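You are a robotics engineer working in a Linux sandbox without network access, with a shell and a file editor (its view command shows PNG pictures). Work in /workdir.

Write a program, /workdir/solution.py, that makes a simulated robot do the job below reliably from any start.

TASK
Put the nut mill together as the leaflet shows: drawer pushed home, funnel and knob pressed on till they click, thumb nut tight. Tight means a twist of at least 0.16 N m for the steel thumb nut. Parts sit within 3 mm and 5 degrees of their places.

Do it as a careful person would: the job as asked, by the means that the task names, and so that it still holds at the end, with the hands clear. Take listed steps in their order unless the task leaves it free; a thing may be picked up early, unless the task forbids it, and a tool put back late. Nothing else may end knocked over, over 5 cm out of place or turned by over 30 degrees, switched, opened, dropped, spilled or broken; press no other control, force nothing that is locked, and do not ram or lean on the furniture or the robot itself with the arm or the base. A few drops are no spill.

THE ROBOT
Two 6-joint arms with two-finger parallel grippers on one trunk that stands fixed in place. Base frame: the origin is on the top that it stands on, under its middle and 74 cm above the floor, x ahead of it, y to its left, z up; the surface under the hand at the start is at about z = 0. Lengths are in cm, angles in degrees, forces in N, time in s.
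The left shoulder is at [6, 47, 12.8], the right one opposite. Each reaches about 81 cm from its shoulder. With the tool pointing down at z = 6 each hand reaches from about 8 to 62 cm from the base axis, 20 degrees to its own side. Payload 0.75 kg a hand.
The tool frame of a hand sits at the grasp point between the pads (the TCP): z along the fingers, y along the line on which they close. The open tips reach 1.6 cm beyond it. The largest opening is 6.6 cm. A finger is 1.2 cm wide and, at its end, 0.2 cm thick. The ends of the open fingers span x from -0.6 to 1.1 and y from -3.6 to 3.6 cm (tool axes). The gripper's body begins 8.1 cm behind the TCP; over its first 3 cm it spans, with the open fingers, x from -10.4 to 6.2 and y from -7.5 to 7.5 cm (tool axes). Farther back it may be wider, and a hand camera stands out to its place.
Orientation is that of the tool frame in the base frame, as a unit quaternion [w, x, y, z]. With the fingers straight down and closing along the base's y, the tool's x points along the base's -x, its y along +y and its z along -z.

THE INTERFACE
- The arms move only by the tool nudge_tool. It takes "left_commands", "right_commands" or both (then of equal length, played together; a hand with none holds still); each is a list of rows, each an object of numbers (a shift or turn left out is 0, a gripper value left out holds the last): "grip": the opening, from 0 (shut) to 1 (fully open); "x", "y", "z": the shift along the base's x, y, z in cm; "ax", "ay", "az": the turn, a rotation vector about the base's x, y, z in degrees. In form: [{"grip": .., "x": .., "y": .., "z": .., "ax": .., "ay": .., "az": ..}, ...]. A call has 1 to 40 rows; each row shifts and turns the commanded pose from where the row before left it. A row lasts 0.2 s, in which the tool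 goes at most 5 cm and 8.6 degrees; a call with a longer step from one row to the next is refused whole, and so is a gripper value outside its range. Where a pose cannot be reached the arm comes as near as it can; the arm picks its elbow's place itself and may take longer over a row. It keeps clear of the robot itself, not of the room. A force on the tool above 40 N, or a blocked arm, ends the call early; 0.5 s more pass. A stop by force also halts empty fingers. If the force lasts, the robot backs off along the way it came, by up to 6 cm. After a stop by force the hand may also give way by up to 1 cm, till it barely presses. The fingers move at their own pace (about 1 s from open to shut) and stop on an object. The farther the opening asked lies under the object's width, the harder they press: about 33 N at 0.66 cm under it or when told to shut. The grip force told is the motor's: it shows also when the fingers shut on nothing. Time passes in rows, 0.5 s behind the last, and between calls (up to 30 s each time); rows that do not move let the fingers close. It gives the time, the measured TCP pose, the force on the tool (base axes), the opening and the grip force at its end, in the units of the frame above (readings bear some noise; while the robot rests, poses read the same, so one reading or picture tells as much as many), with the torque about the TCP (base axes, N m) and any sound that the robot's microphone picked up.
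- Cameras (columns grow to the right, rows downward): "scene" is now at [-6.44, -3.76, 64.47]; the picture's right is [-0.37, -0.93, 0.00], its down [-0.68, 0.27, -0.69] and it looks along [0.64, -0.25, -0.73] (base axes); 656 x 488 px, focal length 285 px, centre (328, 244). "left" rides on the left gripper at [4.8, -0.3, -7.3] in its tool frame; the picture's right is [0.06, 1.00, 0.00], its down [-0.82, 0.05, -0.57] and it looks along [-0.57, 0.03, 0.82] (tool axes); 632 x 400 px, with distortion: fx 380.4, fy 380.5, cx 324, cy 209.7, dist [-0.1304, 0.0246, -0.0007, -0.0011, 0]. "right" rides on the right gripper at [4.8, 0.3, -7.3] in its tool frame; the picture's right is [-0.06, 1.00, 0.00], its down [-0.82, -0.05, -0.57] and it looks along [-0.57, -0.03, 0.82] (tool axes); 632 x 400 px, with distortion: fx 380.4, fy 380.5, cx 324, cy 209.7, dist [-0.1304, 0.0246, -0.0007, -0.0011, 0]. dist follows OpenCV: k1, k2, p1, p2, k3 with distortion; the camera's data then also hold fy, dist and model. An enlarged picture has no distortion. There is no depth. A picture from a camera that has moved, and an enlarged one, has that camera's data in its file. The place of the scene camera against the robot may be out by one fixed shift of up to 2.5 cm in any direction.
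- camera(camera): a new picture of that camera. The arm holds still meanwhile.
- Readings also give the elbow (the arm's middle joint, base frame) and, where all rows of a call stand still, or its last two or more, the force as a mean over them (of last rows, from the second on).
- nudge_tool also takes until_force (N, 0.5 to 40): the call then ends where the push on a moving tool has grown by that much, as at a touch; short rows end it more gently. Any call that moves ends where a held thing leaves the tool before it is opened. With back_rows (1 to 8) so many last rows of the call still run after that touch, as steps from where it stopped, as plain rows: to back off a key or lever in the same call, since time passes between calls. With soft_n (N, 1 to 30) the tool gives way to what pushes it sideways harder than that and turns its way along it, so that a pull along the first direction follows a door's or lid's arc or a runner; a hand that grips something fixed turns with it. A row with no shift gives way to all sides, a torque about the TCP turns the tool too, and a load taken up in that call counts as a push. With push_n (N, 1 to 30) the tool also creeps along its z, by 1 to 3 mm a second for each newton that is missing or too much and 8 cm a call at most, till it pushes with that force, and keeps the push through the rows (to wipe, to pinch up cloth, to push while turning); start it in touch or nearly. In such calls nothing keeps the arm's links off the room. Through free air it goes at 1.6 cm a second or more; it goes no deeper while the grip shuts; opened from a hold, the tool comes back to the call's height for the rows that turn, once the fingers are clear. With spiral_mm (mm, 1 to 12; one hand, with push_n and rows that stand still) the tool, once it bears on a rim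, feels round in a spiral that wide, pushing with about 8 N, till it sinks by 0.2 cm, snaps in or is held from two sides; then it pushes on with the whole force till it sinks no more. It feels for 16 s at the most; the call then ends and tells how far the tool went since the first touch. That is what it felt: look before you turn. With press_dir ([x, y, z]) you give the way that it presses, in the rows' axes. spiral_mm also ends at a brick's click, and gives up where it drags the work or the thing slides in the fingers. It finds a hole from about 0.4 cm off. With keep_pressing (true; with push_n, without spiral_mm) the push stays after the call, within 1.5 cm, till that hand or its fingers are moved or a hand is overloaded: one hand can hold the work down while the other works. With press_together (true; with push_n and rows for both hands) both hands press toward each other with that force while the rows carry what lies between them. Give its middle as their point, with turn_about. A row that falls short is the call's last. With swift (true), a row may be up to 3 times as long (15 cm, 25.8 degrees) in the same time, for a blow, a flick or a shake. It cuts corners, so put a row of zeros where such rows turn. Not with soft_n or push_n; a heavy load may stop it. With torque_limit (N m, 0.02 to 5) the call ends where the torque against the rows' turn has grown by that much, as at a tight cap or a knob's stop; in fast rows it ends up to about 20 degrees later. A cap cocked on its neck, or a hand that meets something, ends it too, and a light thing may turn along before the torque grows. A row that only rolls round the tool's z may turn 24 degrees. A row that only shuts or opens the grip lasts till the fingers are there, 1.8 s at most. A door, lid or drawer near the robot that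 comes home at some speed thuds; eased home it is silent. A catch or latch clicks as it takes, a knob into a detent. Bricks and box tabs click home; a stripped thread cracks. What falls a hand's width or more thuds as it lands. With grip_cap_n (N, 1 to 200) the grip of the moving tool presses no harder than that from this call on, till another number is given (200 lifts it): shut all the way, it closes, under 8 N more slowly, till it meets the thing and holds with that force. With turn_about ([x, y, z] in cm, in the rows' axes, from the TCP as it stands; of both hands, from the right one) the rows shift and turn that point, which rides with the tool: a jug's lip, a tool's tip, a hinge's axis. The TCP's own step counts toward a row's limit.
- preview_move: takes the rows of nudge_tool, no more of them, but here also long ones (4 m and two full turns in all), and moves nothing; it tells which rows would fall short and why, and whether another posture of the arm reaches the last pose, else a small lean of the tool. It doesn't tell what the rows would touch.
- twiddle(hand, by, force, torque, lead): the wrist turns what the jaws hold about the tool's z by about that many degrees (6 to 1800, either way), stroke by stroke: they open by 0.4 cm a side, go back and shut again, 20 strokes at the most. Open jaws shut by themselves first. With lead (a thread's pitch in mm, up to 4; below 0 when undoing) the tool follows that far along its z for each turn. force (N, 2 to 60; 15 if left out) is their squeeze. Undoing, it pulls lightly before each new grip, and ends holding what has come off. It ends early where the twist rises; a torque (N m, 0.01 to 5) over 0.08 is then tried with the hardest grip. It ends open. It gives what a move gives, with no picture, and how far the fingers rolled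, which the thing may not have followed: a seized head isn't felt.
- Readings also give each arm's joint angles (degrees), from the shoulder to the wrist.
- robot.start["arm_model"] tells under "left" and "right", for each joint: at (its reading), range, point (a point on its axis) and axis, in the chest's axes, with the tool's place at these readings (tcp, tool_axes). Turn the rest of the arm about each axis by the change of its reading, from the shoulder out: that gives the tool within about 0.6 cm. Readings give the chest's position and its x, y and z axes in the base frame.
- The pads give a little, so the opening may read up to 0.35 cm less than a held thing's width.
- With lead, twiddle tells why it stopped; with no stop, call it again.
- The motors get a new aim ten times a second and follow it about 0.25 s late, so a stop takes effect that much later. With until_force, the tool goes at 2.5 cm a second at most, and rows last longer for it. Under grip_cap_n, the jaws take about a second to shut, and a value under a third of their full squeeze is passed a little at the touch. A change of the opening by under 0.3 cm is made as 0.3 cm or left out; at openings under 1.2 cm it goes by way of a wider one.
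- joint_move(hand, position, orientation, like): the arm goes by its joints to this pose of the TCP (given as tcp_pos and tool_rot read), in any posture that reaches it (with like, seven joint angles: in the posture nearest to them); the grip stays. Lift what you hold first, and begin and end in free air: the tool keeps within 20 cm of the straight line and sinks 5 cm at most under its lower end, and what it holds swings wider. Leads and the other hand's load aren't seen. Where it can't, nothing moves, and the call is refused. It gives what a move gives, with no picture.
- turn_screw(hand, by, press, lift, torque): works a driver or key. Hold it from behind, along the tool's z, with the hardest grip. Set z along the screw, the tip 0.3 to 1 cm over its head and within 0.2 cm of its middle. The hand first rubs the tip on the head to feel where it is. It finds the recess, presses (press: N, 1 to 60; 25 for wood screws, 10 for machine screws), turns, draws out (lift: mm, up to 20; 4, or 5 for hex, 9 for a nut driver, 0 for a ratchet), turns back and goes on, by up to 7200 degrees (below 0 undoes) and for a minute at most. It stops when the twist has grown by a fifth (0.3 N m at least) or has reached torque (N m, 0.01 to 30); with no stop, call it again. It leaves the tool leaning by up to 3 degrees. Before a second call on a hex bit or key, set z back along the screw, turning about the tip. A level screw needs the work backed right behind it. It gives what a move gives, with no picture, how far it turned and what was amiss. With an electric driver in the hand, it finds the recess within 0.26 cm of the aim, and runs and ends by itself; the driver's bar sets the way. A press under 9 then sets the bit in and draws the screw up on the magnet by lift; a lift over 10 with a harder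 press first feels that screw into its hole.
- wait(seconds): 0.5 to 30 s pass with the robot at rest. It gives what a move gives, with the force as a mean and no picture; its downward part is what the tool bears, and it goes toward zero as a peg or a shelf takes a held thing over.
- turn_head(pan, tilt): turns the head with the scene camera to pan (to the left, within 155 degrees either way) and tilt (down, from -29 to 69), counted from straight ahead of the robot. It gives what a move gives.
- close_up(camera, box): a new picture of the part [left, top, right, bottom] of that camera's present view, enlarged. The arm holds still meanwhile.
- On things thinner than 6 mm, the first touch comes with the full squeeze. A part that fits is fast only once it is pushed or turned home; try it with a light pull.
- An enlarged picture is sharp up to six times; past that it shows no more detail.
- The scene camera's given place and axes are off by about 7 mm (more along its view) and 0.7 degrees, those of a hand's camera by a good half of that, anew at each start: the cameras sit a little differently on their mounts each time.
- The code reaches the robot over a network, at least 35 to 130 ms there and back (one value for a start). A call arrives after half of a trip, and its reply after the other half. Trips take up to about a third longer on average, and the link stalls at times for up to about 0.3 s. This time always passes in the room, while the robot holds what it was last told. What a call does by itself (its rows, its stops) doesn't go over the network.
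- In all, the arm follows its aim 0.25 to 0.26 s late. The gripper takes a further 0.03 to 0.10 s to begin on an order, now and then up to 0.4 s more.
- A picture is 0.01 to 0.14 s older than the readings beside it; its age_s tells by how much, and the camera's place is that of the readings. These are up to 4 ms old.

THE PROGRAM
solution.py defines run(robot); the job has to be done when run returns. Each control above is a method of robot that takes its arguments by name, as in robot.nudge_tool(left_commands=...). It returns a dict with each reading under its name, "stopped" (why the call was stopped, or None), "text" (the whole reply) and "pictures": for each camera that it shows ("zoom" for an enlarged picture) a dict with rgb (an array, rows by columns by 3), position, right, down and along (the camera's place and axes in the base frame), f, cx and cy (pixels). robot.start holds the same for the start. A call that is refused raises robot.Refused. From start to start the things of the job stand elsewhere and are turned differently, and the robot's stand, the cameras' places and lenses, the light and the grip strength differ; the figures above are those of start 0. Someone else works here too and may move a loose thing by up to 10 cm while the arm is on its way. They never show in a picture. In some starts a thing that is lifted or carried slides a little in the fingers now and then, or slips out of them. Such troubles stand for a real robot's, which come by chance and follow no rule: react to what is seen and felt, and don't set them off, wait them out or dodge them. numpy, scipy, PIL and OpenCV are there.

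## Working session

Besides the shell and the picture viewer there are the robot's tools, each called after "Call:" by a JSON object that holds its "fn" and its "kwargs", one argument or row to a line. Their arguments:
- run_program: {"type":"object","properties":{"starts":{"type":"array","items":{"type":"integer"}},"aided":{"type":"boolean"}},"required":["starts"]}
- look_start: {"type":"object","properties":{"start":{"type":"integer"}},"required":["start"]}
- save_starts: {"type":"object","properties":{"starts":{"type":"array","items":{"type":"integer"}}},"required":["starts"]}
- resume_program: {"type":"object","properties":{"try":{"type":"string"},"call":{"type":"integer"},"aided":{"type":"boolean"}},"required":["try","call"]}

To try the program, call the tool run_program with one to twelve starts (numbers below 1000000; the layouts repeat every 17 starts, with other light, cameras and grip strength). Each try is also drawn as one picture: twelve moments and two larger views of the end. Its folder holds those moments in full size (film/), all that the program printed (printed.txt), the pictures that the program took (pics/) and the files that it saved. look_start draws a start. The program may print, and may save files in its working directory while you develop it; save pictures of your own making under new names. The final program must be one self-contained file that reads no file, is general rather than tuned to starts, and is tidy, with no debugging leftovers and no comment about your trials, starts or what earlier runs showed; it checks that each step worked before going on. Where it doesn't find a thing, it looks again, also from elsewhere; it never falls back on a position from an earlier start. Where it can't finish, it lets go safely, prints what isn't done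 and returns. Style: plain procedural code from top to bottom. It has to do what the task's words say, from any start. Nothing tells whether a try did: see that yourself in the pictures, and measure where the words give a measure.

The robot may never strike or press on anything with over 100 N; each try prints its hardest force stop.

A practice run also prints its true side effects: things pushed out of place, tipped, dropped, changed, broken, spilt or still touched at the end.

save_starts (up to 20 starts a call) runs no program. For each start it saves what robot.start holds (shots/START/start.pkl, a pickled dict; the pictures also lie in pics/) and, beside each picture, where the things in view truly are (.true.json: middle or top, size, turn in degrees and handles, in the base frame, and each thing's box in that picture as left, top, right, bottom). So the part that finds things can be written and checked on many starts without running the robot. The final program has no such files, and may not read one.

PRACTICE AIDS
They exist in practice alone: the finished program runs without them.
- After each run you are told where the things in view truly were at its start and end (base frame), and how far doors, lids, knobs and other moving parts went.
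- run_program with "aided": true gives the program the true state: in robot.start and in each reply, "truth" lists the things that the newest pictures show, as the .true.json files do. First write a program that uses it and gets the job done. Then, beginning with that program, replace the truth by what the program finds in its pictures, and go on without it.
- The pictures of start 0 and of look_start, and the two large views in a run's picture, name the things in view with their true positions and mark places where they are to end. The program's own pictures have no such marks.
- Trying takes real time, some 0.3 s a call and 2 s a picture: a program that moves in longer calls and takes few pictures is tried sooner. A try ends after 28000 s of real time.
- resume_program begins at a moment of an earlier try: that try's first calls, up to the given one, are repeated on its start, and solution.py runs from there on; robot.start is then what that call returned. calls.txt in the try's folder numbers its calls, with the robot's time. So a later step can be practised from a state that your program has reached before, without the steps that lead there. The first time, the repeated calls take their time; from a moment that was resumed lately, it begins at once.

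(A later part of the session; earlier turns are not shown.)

Call:
{"fn": "run_program", "kwargs": {
  "starts": [0],
  "aided": true
}}

```text
start 0: the program ran to its end; ended at 180 s after 85 calls; force stops 0; side effects: none; picture: runs/007_start0/film.png
truly, at the start (base frame, cm): red mill body middle [33.6, -17.5, 9.2], turned -94.0 degrees; wooden mill drawer middle [28.9, 3.1, 2.3], turned -100.0 degrees; toothed ring middle [47.5, 10.5, 1.5], turned -2.0 degrees; brass bush middle [32.3, 13.6, 0.5], turned -131.0 degrees; grinding cone middle [37.2, 14.9, 4.3], turned -84.0 degrees; iron crank middle [25.3, -36.6, 1.1], turned -56.0 degrees; black washer middle [43.5, -4.6, 0.4], turned -29.0 degrees; cream feed funnel middle [40.2, -34.2, 3.2], turned 100.0 degrees; wooden crank knob middle [39.2, -48.7, 1.6], turned 163.0 degrees; steel thumb nut middle [19.1, -26.2, 0.8], turned -89.0 degrees; green hopper lid middle [29.5, 23.0, 1.6], turned 90.0 degrees; leaflet middle [61.5, -15.9, 13.3], turned -89.0 degrees; hopper middle [44.5, 33.0, 3.9], turned 90.0 degrees; green portion slide middle [29.5, 35.3, 1.6], turned 0.0 degrees; steel spout middle [38.7, 42.7, 2.0], turned 90.0 degrees; long sleeve middle [46.0, 46.5, 5.6], turned 90.0 degrees
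truly, at the end (base frame, cm): red mill body middle [33.6, -17.5, 9.2], turned -94.0 degrees; wooden mill drawer middle [28.9, 3.1, 2.3], turned -100.0 degrees; toothed ring middle [47.5, 10.5, 1.5], turned -2.0 degrees; brass bush middle [32.3, 13.6, 0.5], turned -131.0 degrees; grinding cone middle [37.2, 14.9, 4.3], turned -84.0 degrees; iron crank middle [25.3, -36.6, 1.1], turned -56.0 degrees; black washer middle [43.5, -4.6, 0.4], turned -29.0 degrees; cream feed funnel middle [40.2, -34.2, 3.2], turned 100.0 degrees; wooden crank knob middle [39.2, -48.7, 1.6], turned 163.0 degrees; steel thumb nut middle [19.1, -26.2, 0.8], turned -89.0 degrees; green portion slide middle [29.5, 35.3, 1.6], turned 0.0 degrees; steel spout middle [38.7, 42.7, 2.0], turned 90.0 degrees; long sleeve middle [46.0, 46.5, 5.6], turned 90.0 degrees; leaflet middle [61.5, -15.9, 13.3], turned -89.0 degrees; hopper middle [44.5, 33.0, 3.9], turned 90.0 degrees; filler base middle [27.5, 55.5, 8.7], turned -90.0 degrees
1]
[ 0.334  0.294 -0.233 -0.22   0.873 -0.812  0.402 -0.111  0.074]
[ 0.33   0.141 -0.649 -0.169  1.278 -0.575 -0.024  0.327  0.267]
[-0.023  0.16  -0.67   0.047  0.588  0.462  0.28  -0.168  0.168]
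direct mean [ 0.086  0.11  -0.385 -0.141  0.609 -0.128  0.359  0.119 -0.03 ] sd [0.179 0.141 0.289 0.166 0.574 0.479 0.244 0.261 0.22 ]
d.5x8 mean [ 0.127  0.11  -0.43  -0.157  0.693 -0.159  0.31   0.115 -0.041] sd [0.1   0.113 0.272 0.033 0.444 0.221 0.107 0.19  0.081]
d.8x10 mean [ 0.097  0.088 -0.318 -0.136  0.634 -0.298  0.282  0.263  0.05 ] sd [0.097 0.098 0.281 0.05  0.408 0.284 0.091 0.083 0.088]
d.5x8 slow mean [ 0.083  0.114 -0.178 -0.073  0.6   -0.523  0.222  0.366  0.034] sd [0.095 0.081 0.297 0.062 0.312 0.186 0.062 0.26  0.128]
d.8x16 mean [ 0.102  0.077 -0.257 -0.142  0.671 -0.468  0.255  0.423 -0.084] sd [0.063 0.064 0.218 0.045 0.367 0.175 0.077 0.194 0.093]
d1.5x12 mean [ 0.055  0.038 -0.161 -0.096  0.38  -0.234  0.173  0.237  0.078] sd [0.038 0.045 0.118 0.043 0.193 0.145 0.059 0.227 0.102]
wait [ 0.038  0.084 -0.062 -0.049  0.353 -0.394  0.201  0.265  0.09 ]
wait [ 0.048  0.084 -0.062 -0.059  0.37  -0.418  0.201  0.273  0.08 ]
wait [ 0.048  0.084 -0.062 -0.059  0.37  -0.418  0.201  0.273  0.08 ]
lo [-0.169 -1.007  0.301 -0.075 -0.659 -0.031] hi [ 0.066  0.288  0.581 -0.079  0.177 -0.05 ]
[ 0.228  0.074 -0.148  0.048 -0.096 -0.118  0.078 -0.046 -0.088] [-0.144  0.089  0.043  0.058 -0.033 -0.039]
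[ 0.106  0.011 -0.059  0.066 -0.069 -0.069  0.136  0.041  0.071] [-0.171 -0.178  0.119  0.173 -0.566 -0.041]
[-0.017 -0.208 -0.4    0.063 -0.108 -0.1    0.043 -0.058 -0.08 ] [-0.122  0.013  0.137  0.059 -0.051 -0.127]
[-0.053  0.121  0.06  -0.093  0.071  0.05  -0.093 -0.019  0.01 ] [ 0.043 -0.099  0.122  0.058  0.076  0.038]
[-0.026 -0.    -0.144 -0.026 -0.06  -0.064 -0.006  0.04  -0.004] [ 0.044  0.053 -0.068  0.     0.015  0.026]
[ 0.004  0.01   0.046 -0.036  0.03   0.036 -0.036  0.03   0.036] [ 0.017 -0.039 -0.013  0.101 -0.005  0.02 ]
[-0.086  0.01   0.116 -0.016  0.04  -0.064 -0.056  0.01  -0.064] [0.009 0.053 0.05  0.118 0.095 0.015]
[-0.116 -0.02   0.116 -0.086 -0.03   0.026 -0.026 -0.02  -0.164] [-0.002  0.054  0.242  0.016 -0.041 -0.016]
[ 0.064 -0.    -0.084  0.064 -0.01  -0.074  0.054 -0.05  -0.084] [-0.006  0.06   0.079 -0.202 -0.023  0.049]
[ 0.044 -0.04   0.116  0.044 -0.05   0.126  0.034 -0.05   0.126] [-0.034  0.072 -0.347 -0.101  0.333  0.041]
lo [-0.08  -1.077 -0.226 -0.104 -0.14  -0.048] hi [ 0.083  0.19   0.446 -0.27  -0.031 -0.044]
```

```bash
cd /workdir; head -c 1800 $(ls -d runs/* | tail -1)/printed.txt
```

```text
[-0.002 -0.15  -0.024 -0.425 -0.103  0.193  0.625  0.105 -0.16 ]
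[-0.118 -0.009 -0.12   0.077 -0.237  0.58   0.052 -0.296  0.099]
[ 0.16   0.152 -0.423 -0.325  0.946 -0.544  0.687  0.398 -0.483]
[ 0.167  0.278 -0.85  -0.023  1.37  -0.308  0.284  0.27  -0.111]
[-0.162  0.015 -0.111 -0.093  0.161 -0.016  0.57   0.424 -0.091]
[ 0.334  0.294 -0.233 -0.22   0.873 -0.812  0.402 -0.111  0.074]
[ 0.33   0.141 -0.649 -0.169  1.278 -0.575 -0.024  0.327  0.267]
[-0.023  0.16  -0.67   0.047  0.588  0.462  0.28  -0.168  0.168]
direct mean [ 0.086  0.11  -0.385 -0.141  0.609 -0.128  0.359  0.119 -0.03 ] sd [0.179 0.141 0.289 0.166 0.574 0.479 0.244 0.261 0.22 ]
d.5x8 mean [ 0.127  0.11  -0.43  -0.157  0.693 -0.159  0.31   0.115 -0.041] sd [0.1   0.113 0.272 0.033 0.444 0.221 0.107 0.19  0.081]
d.8x10 mean [ 0.097  0.088 -0.318 -0.136  0.634 -0.298  0.282  0.263  0.05 ] sd [0.097 0.098 0.281 0.05  0.408 0.284 0.091 0.083 0.088]
d.5x8 slow mean [ 0.083  0.114 -0.178 -0.073  0.6   -0.523  0.222  0.366  0.034] sd [0.095 0.081 0.297 0.062 0.312 0.186 0.062 0.26  0.128]
d.8x16 mean [ 0.102  0.077 -0.257 -0.142  0.671 -0.468  0.255  0.423 -0.084] sd [0.063 0.064 0.218 0.045 0.367 0.175 0.077 0.194 0.093]
d1.5x12 mean [ 0.055  0.038 -0.161 -0.096  0.38  -0.234  0.173  0.237  0.078] sd [0.038 0.045 0.118 0.043 0.193 0.145 0.059 0.227 0.102]
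wait [ 0.038  0.084 -0.062 -0.049  0.353 -0.394  0.201  0.265  0.09 ]
wait [ 0.048  0.084 -0.062 -0.059  0.37  -0.418  0.201  0.273  0.08 ]
wait [ 0.048  0.084 -0.062 -0.059  0.37  -0.418  0.201  0.273  0.08 ]
lo [-0.169 -1.007  0.301 -0.075 -0.659 -0.031] hi [ 0.066  0.288  0.581 -0.079  0.177 -0.05 ]
[ 0.228  0.074 -0.148  0.048 -0.096 -0.118  0.078 -0.046 -0.088] [-0.144  0.089  0.043  0.058 -0.033 -0.039]
[ 0.106  0.011 -0.059  0.066 -0.069 -0.069  0.1
```

```bash
cd /workdir && ls -la . src dev runs && wc -l src/*.py dev/*.py
```

```text
.:
total 44
drwxr-xr-x  8 agent agent 4096 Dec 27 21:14 .
drwxr-xr-x 22 root  root  4096 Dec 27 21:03 ..
drwxr-xr-x  2 agent agent 4096 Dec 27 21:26 dev
drwxr-xr-x  2 agent agent 4096 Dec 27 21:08 pics
drwxr-xr-x 10 agent agent 4096 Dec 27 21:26 runs
drwxr-xr-x 19 agent agent 4096 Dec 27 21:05 shots
-rw-r--r--  1 agent agent 6948 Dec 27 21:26 solution.py
drwxr-xr-x  2 agent agent 4096 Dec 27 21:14 src
drwxr-xr-x  3 agent agent 4096 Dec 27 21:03 start0

dev:
total 1503948
drwxr-xr-x 2 agent agent       4096 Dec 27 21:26 .
drwxr-xr-x 8 agent agent       4096 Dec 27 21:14 ..
-rw-r--r-- 1 agent agent       2154 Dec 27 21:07 base.py
-rw-r--r-- 1 agent agent 1539946164 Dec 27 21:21 bodyfits.pkl
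-rw-r--r-- 1 agent agent       2219 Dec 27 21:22 cal.pkl
-rw-r--r-- 1 agent agent       1658 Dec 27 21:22 cal0.py
-rw-r--r-- 1 agent agent        776 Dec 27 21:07 e1.py
-rw-r--r-- 1 agent agent       1692 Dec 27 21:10 e2.py
-rw-r--r-- 1 agent agent       2119 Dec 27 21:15 e3.py
-rw-r--r-- 1 agent agent       1895 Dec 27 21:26 e4.py
-rw-r--r-- 1 agent agent       1529 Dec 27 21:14 fb.py
-rw-r--r-- 1 agent agent       2001 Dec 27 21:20 fb2.py
-rw-r--r-- 1 agent agent        294 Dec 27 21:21 fb3.py
-rw-r--r-- 1 agent agent       1731 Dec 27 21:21 fe.py
-rw-r--r-- 1 agent agent       2128 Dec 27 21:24 ff.py
-rw-r--r-- 1 agent agent       1299 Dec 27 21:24 ff2.py
-rw-r--r-- 1 agent agent       1442 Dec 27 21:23 fp.py
-rw-r--r-- 1 agent agent       1132 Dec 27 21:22 kin.py
-rw-r--r-- 1 agent agent        664 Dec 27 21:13 ml.py
-rw-r--r-- 1 agent agent        568 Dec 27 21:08 mont.py
-rw-r--r-- 1 agent agent       2350 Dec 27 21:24 parts.py
-rw-r--r-- 1 agent agent       1996 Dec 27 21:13 pts.py
-rw-r--r-- 1 agent agent       3841 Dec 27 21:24 vis.py

runs:
total 40
drwxr-xr-x 10 agent agent 4096 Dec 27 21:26 .
drwxr-xr-x  8 agent agent 4096 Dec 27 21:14 ..
drwxr-xr-x  4 agent agent 4096 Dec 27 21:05 002_start1
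drwxr-xr-x  4 agent agent 4096 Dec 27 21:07 003_start1
drwxr-xr-x  4 agent agent 4096 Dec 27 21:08 004_start1
drwxr-xr-x  4 agent agent 4096 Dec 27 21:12 005_start0
drwxr-xr-x  4 agent agent 4096 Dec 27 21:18 006_start0
drwxr-xr-x  4 agent agent 4096 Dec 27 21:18 006_start13
drwxr-xr-x  4 agent agent 4096 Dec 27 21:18 006_start4
drwxr-xr-x  4 agent agent 4096 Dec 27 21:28 007_start0

src:
total 28
drwxr-xr-x 2 agent agent 4096 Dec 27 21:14 .
drwxr-xr-x 8 agent agent 4096 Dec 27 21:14 ..
-rw-r--r-- 1 agent agent 1767 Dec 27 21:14 a_head.py
-rw-r--r-- 1 agent agent 7721 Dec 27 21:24 b_solid.py
-rw-r--r-- 1 agent agent 7419 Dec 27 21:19 c_view.py
   73 src/a_head.py
  152 src/b_solid.py
  136 src/c_view.py
   46 dev/base.py
   30 dev/cal0.py
   16 dev/e1.py
   26 dev/e2.py
   36 dev/e3.py
   33 dev/e4.py
   21 dev/fb.py
   33 dev/fb2.py
    5 dev/fb3.py
   29 dev/fe.py
   34 dev/ff.py
   21 dev/ff2.py
   21 dev/fp.py
   21 dev/kin.py
   13 dev/ml.py
   12 dev/mont.py
   25 dev/parts.py
   25 dev/pts.py
   65 dev/vis.py
  873 total
```

```bash
cd /workdir && cat src/a_head.py src/b_solid.py src/c_view.py
```

```text
"""Assemble the nut mill: drawer, bush, ring, cone, funnel, crank, washer, thumb nut, knob.

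Lengths are in cm and poses are 4x4 matrices. Every part is described by a small
solid model whose edges are fitted to the pictures.
"""
import itertools
from types import SimpleNamespace

import cv2
import numpy as np
from scipy.optimize import least_squares
from scipy.spatial.transform import Rotation


# ---------------------------------------------------------------- geometry

def frame(at=(0, 0, 0), rot=None):
    pose = np.eye(4)
    pose[:3, 3] = at
    if rot is not None:
        pose[:3, :3] = rot
    return pose


def shift(x=0.0, y=0.0, z=0.0):
    return frame((x, y, z))


def turn(x=0.0, y=0.0, z=0.0):
    """The pose that turns by this rotation vector, in degrees."""
    return frame(rot=cv2.Rodrigues(np.radians([float(x), float(y), float(z)]))[0])


def motion(step):
    """Six numbers (shift, rotation vector in degrees) as a pose."""
    return shift(*step[:3]) @ turn(*step[3:])


def numbers(pose):
    return np.r_[pose[:3, 3], Rotation.from_matrix(pose[:3, :3]).as_rotvec(degrees=True)]


def inverse(pose):
    return frame(-pose[:3, :3].T @ pose[:3, 3], pose[:3, :3].T)


def moved(pose, points):
    return np.asarray(points, float) @ pose[:3, :3].T + pose[:3, 3]


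def unit(vectors):
    return vectors / (np.linalg.norm(vectors, axis=-1, keepdims=True) + 1e-12)


def dot(a, b):
    return np.sum(a * b, axis=-1)


def wrap(angle, period=360.0):
    return (angle + period / 2) % period - period / 2


def heading(pose):
    return np.degrees(np.arctan2(pose[1, 0], pose[0, 0]))


def lean(pose):
    return np.degrees(np.arccos(np.clip(pose[2, 2], -1, 1)))


def standing(x, y, yaw=0.0, z=0.0):
    return shift(x, y, z) @ turn(z=yaw)


# ---------------------------------------------------------------- solid models
# An edge sample is a row: point, tangent, the normals of the two faces that meet
# there, the radius of the rounding, and its weights as an outline and as a crease.

def edge_rows(points, tangent, first, second, *rest):
    columns = [np.broadcast_to(part, points.shape) for part in (points, tangent, first, second)]
    return np.hstack(columns + [np.tile(rest, (len(points), 1))])


def box_edges(low, high, side, step, *rest):
    rows, axes = [], np.eye(3)
    for along in range(3):
        a, b = (along + 1) % 3, (along + 2) % 3
        count = max(2, round((high[along] - low[along]) / step))
        for sa, sb in itertools.product((-1, 1), repeat=2):
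            points = np.zeros((count, 3))
            points[:, along] = np.linspace(low[along], high[along], count + 2)[1:-1]
            points[:, a] = high[a] if sa > 0 else low[a]
            points[:, b] = high[b] if sb > 0 else low[b]
            first = sa * axes[a] * (1 if a == 2 else side)
            second = sb * axes[b] * (1 if b == 2 else side)
            if side > 0 or along == 2 or (sa if a == 2 else sb) > 0:
                rows.append(edge_rows(points, axes[along], first, second, *rest))
    return np.vstack(rows)


def block(x, y, z, step=0.3, rounding=0.0, outline=1.0, crease=0.0, pocket=None):
    """A box, with an optional box-shaped pocket that is open upward."""
    low, high = np.array([x, y, z], float).T
    rows = box_edges(low, high, 1, step, rounding, outline, crease)
    if pocket is not None:
        pocket = np.array(pocket, float).T
        rows = np.vstack([rows, box_edges(*pocket, -1, step, rounding, outline, crease)])
    return SimpleNamespace(kind='block', low=low, high=high, pocket=pocket, rows=rows, place=np.eye(4))


def lathe(profile, step=0.15, place=None, outline=1.0, crease=1.0, sides=1.0, slot=0.0):
    """A turned solid. The profile (radius, height) runs up the outside and down the inside."""
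    profile = np.array(profile, float)
    run = np.roll(profile, -1, 0) - profile
    normals = unit(np.c_[run[:, 1], -run[:, 0]])
    rows = []
    for (radius, z), before, after in zip(profile, np.roll(normals, 1, 0), normals):
        if radius > 0:
            angles = np.linspace(0, 2 * np.pi, 4 * round(radius * 1.6 / step + 1), endpoint=False)
            out = np.c_[np.cos(angles), np.sin(angles), 0 * angles]
            first, second = (out * n[0] + [0, 0, n[1]] for n in (before, after))
            sharp = crease * (before @ after < 0.8)
            rows.append(edge_rows(out * radius + [0, 0, z], np.cross([0, 0, 1], out),
                                  first, second, 0.0, outline, sharp))
    rows = np.vstack(rows)
    return SimpleNamespace(kind='lathe', profile=profile, run=run, normals=normals, step=step, sides=sides,
                           slot=slot, rows=rows[np.abs(rows[:, 0]) >= slot],
                           place=np.eye(4) if place is None else place)


def wire(points, weight=1.0):
    """An edge that is drawn through these points and hides nothing."""
    points = np.asarray(points, float)
    rows = edge_rows(points, unit(np.gradient(points, axis=0)), 0.0, 0.0, 0.0, weight, weight)
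    return SimpleNamespace(kind='wire', rows=rows, place=np.eye(4))


def circle(radius, z, step=0.05, weight=1.0):
    angles = np.arange(0, 2 * np.pi, step / radius)
    return wire(np.c_[radius * np.cos(angles), radius * np.sin(angles), z + 0 * angles], weight)


def side_lines(solid, eye):
    """Where the sight lines graze the flanks of a turned solid."""
    rows = []
    for (radius, z), run, normal in zip(solid.profile, solid.run, solid.normals):
        if normal[0] > 0.05:
            cosine = (radius - normal[1] * (eye[2] - z) / normal[0]) / (np.hypot(*eye[:2]) + 1e-9)
            share = np.linspace(0, 1, round(np.hypot(*run) / solid.step) + 3)[1:-1, None]
            for side in (-1, 1):
                angle = np.arctan2(eye[1], eye[0]) + side * np.arccos(np.clip(cosine, -1, 1))
                out, up = np.array([np.cos(angle), np.sin(angle), 0]), np.array([0, 0, 1.0])
                along, face = out * run[0] + up * run[1], out * normal[0] + up * normal[1]
                weight = solid.sides * (abs(cosine) < 0.98 and abs(radius * out[0]) >= solid.slot)
                rows.append(edge_rows(out * radius + up * z + share * along, unit(along),
                                      face, face, 0.0, weight, weight))
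    return rows


def slab_span(low, high, origin, ray):
    ray = np.where(np.abs(ray) < 1e-9, 1e-9, ray)
    one, two = (low - origin) / ray, (high - origin) / ray
    return np.maximum(np.minimum(one, two).max(1), 0), np.minimum(np.maximum(one, two).min(1), 1)


def blocks_sight(solid, points, eye):
    """Which of the points the solid hides from the eye (both in its shape's frame)."""
    back = inverse(solid.place)
    origin = moved(back, points)
    ray = moved(back, eye) - origin
    if solid.kind == 'block':
        enter, leave = slab_span(solid.low, solid.high, origin, ray)
        hit = enter < leave
        if solid.pocket is not None:
            first, last = slab_span(solid.pocket[0] - 1e-3, solid.pocket[1] + 1e-3, origin, ray)
            hit &= (first > enter) | (last < leave)
        return hit
    hit = np.zeros(len(origin), bool)
    for (radius, z), (wider, higher) in zip(solid.profile, solid.run):
        if radius == 0 and wider == 0:
            continue
        higher = higher if abs(higher) > 1e-3 else 1e-3
        r0, r1 = radius + wider / higher * (origin[:, 2] - z), wider / higher * ray[:, 2]
        a = dot(ray[:, :2], ray[:, :2]) - r1 * r1
        b = dot(origin[:, :2], ray[:, :2]) - r0 * r1
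        square = b * b - a * (dot(origin[:, :2], origin[:, :2]) - r0 * r0)
        for sign in (-1, 1):
            t = (-b + sign * np.sqrt(np.maximum(square, 0))) / (a + 1e-12)
            share = (origin[:, 2] + t * ray[:, 2] - z) / higher
            hit |= ((square > 0) & (t > 0) & (t < 1) & (share >= 0) & (share <= 1)
                    & (np.abs(origin[:, 0] + t * ray[:, 0]) >= solid.slot))
    return hit


def hidden(things, points, eye):
    """Which points lie behind one of the things, given as (shape, pose)."""
    mask = np.zeros(len(points), bool)
    for shape, pose in things:
        back = inverse(pose)
        local, local_eye = moved(back, points), moved(back, eye)
        for solid in shape:
            if solid.kind != 'wire':
                mask |= blocks_sight(solid, local, local_eye)
    return mask


def all_edges(shape, eye):
    """Points, tangents, weights and probes (just off the surface) of a shape's edges."""
    found = []
    for solid in shape:
        local = moved(inverse(solid.place), eye)
        rows = np.vstack([solid.rows] + (side_lines(solid, local) if solid.kind == 'lathe' else []))
        point, tangent, first, second = (rows[:, i:i + 3] for i in (0, 3, 6, 9))
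        rounding, outline, crease = rows[:, 12:].T
        sight, between = local - point, unit(first + second)
        faces = (dot(first, sight) > -1e-6).astype(int) + (dot(second, sight) > -1e-6)
        across = unit(np.cross(tangent, sight))
        across *= np.sign(dot(across, between))[:, None]
        outward = np.where(faces[:, None] == 1, across, between)
        seen = point + rounding[:, None] * (outward - between / (dot(between, first)[:, None] + 1e-9))
        found.append((moved(solid.place, seen), tangent @ solid.place[:3, :3].T,
                      outline * (faces == 1) + crease * (faces == 2),
                      moved(solid.place, point + 0.02 * (between + unit(sight)))))
    return [np.concatenate(column) for column in zip(*found)]


# ---------------------------------------------------------------- pictures

def make_view(picture):
    rotation = Rotation.from_matrix(np.c_[picture['right'], picture['down'], picture['along']])
    rgb = np.asarray(picture['rgb'], np.float32)
    return SimpleNamespace(
        rgb=rgb, soft=cv2.GaussianBlur(rgb, (0, 0), 1.0), size=np.array(rgb.shape[1::-1]),
        pose=frame(picture['position'], rotation.as_matrix()), blockers=[],
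        free=np.ones(rgb.shape[:2], np.float32),
        focal=np.array([picture['f'], picture.get('fy', picture['f'])]),
        centre=np.array([picture['cx'], picture['cy']]) - 0.5, dist=picture.get('dist'))


def pixels(view, points, camera=None):
    local = moved(inverse(view.pose if camera is None else camera), points)
    flat = np.clip(local[..., :2] / np.maximum(local[..., 2:], 1e-3), -1.6, 1.6)
    if view.dist is not None:
        k1, k2, p1, p2, k3 = view.dist
        x, y = flat[..., 0], flat[..., 1]
        r2 = x * x + y * y
        gain = 1 + r2 * (k1 + r2 * (k2 + r2 * k3))
        flat = np.stack([x * gain + 2 * p1 * x * y + p2 * (r2 + 2 * x * x),
                         y * gain + p1 * (r2 + 2 * y * y) + 2 * p2 * x * y], -1)
    return flat * view.focal + view.centre


def in_picture(view, spots, margin=4):
    return np.all((spots > margin) & (spots < view.size - 1 - margin), axis=-1)


def colours(image, spots):
    """The image's values at these spots, interpolated."""
    grid = np.asarray(spots, np.float32).reshape(len(spots), -1, 2)
    values = cv2.remap(image, grid, None, cv2.INTER_LINEAR, borderMode=cv2.BORDER_REPLICATE)
    return values.reshape(spots.shape[:-1] + image.shape[2:])


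def visible_edges(view, shape, pose, gap=3.0):
    """The edge samples of a shape that this view should show, some pixels apart."""
    eye = view.pose[:3, 3]
    point, tangent, weight, probe = all_edges(shape, moved(inverse(pose), eye))
    spots = pixels(view, moved(pose, point))
    index = np.flatnonzero((weight > 0) & in_picture(view, spots) & (colours(view.free, spots) > 0.9))
    index = index[~hidden([(shape, pose)] + view.blockers, moved(pose, probe[index]), eye)]
    index = index[np.unique(np.round(spots[index] / gap) @ [1, 10000], return_index=True)[1]]
    along = unit(pixels(view, moved(pose, point[index] + 0.01 * tangent[index])) - spots[index])
    return SimpleNamespace(view=view, index=index, point=point[index], weight=weight[index],
                           spots=spots[index], normal=along[:, ::-1] * [1, -1])


def find_edges(edges, reach):
    """Along each sample's normal: the offsets and clearness of the three best colour steps."""
    offsets = np.arange(-reach - 2, reach + 3.0)
    along = edges.normal[:, ::-1] * [1, -1]
    line = edges.spots[:, None] + offsets[:, None] * edges.normal[:, None]
    strip = sum(colours(edges.view.soft, line + side * along[:, None]) for side in (-2, 0, 2)) / 3
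    step = np.linalg.norm(strip[:, 2:] - strip[:, :-2], axis=2)
    before, peak, after = step[:, :-2], step[:, 1:-1], step[:, 2:]
    clear = peak / (peak + 6 + 0.08 * strip[:, 2:-2].mean(2))
    clear *= (peak > before) & (peak >= after) & (peak > 0.25 * peak.max(1, keepdims=True))
    clear = np.clip((clear - 0.2) / 0.6, 0, 1)
    where = offsets[2:-2] + 0.5 * (before - after) / np.minimum(before - 2 * peak + after, -1e-6)
    best = np.argsort(-clear, axis=1)[:, :3]
    edges.offsets, edges.clear = np.take_along_axis(where, best, 1), np.take_along_axis(clear, best, 1)


def misfit(edges, spots, spread):
    """For each sample, the distance to the likeliest colour step and the trust in it."""
    miss = dot(spots - edges.spots, edges.normal)[:, None] - edges.offsets
    trust = edges.clear / (1 + (miss / spread) ** 2) ** 2
    pick = np.arange(len(miss)), trust.argmax(1)
    return miss[pick], trust[pick]


def fit_shape(views, shape, pose, slack, reaches=(10, 5, 3), centre=None):
    """Refine a pose on the edges in the views. slack: its doubt along and about its own axes."""
    slack, free = np.asarray(slack, float), np.flatnonzero(slack)
    centre, probe = pose if centre is None else centre, 1e-3
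    state = numbers(inverse(centre) @ pose)
    prior = np.diag(slack[free] ** -2.0)
    result = SimpleNamespace(pose=pose, support=0.0, count=0, know=prior, sets=[])
    for reach in reaches:
        sets = [visible_edges(view, shape, result.pose) for view in views]
        sets = [edges for edges in sets if len(edges.point) > 5]
        if not sets:
            break
        for edges in sets:
            find_edges(edges, reach)
        weight = np.concatenate([edges.weight for edges in sets])
        normal = np.concatenate([edges.normal for edges in sets])
        for spread in np.geomspace(reach / 2, max(reach / 5, 0.8), 4):
            spots = [[pixels(edges.view, moved(centre @ motion(state + nudge), edges.point)) for edges in sets]
                     for nudge in [np.zeros(6), *(probe * np.eye(6)[free])]]
            miss, trust = np.hstack([misfit(edges, at, spread) for edges, at in zip(sets, spots[0])])
            slope = np.stack([dot(np.vstack(at) - np.vstack(spots[0]), normal) / probe for at in spots[1:]], 1)
            pull = slope.T * trust * weight / (4 * spread ** 2)
            result.know = pull @ slope + prior
            state[free] -= np.linalg.solve(result.know, pull @ miss + prior @ state[free])
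        result.pose = centre @ motion(state)
        result.support = np.sum(weight * (np.abs(miss) < 1.5) * (trust > 0.02)) / weight.sum()
        result.count, result.sets = len(weight), sets
    return result



def edge_field(view, shrink):
    """Per pixel of a reduced picture, the direction of the colour step as a doubled angle."""
    small = cv2.resize(view.rgb, None, fx=1 / shrink, fy=1 / shrink, interpolation=cv2.INTER_AREA)
    small = cv2.GaussianBlur(small, (0, 0), 0.8)
    gx, gy = (cv2.Sobel(small, cv2.CV_32F, *order, scale=0.25) for order in ((1, 0), (0, 1)))
    field = np.dstack([dot(gx, gx) - dot(gy, gy), 2 * dot(gx, gy)])
    power = dot(gx, gx) + dot(gy, gy)
    field /= (power + (6 + 0.1 * small.mean(2)) ** 2)[..., None]
    field *= cv2.resize(view.free, field.shape[1::-1])[..., None]
    return cv2.GaussianBlur(field, (0, 0), 1.0)


def slide_search(view, shape, poses, radius, shrink=2, keep=3):
    """Slide each pose's outline over the picture: the best (score, pose, pixel shift) found."""
    reach = int(radius / shrink) + 1
    field = np.pad(edge_field(view, shrink), ((reach, reach), (reach, reach), (0, 0)))
    found = []
    for pose in poses:
        edges = visible_edges(view, shape, pose, gap=2.0 * shrink)
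        score = np.zeros((2 * reach + 1, 2 * reach + 1), np.float32)
        nx, ny = edges.normal.T
        cells = np.round((edges.spots + 0.5) / shrink - 0.5).astype(int)
        for (x, y), a, b in zip(cells, edges.weight * (nx * nx - ny * ny), edges.weight * 2 * nx * ny):
            window = field[y:y + 2 * reach + 1, x:x + 2 * reach + 1]
            score += float(a) * window[..., 0] + float(b) * window[..., 1]
        score /= edges.weight.sum() + 5
        rows, columns = np.nonzero(score >= cv2.dilate(score, np.ones((5, 5))))
        for i in np.argsort(-score[rows, columns])[:keep]:
            found.append((score[rows[i], columns[i]], pose, shrink * np.array([columns[i] - reach, rows[i] - reach])))
    return sorted(found, key=lambda item: -item[0])[:keep]
```

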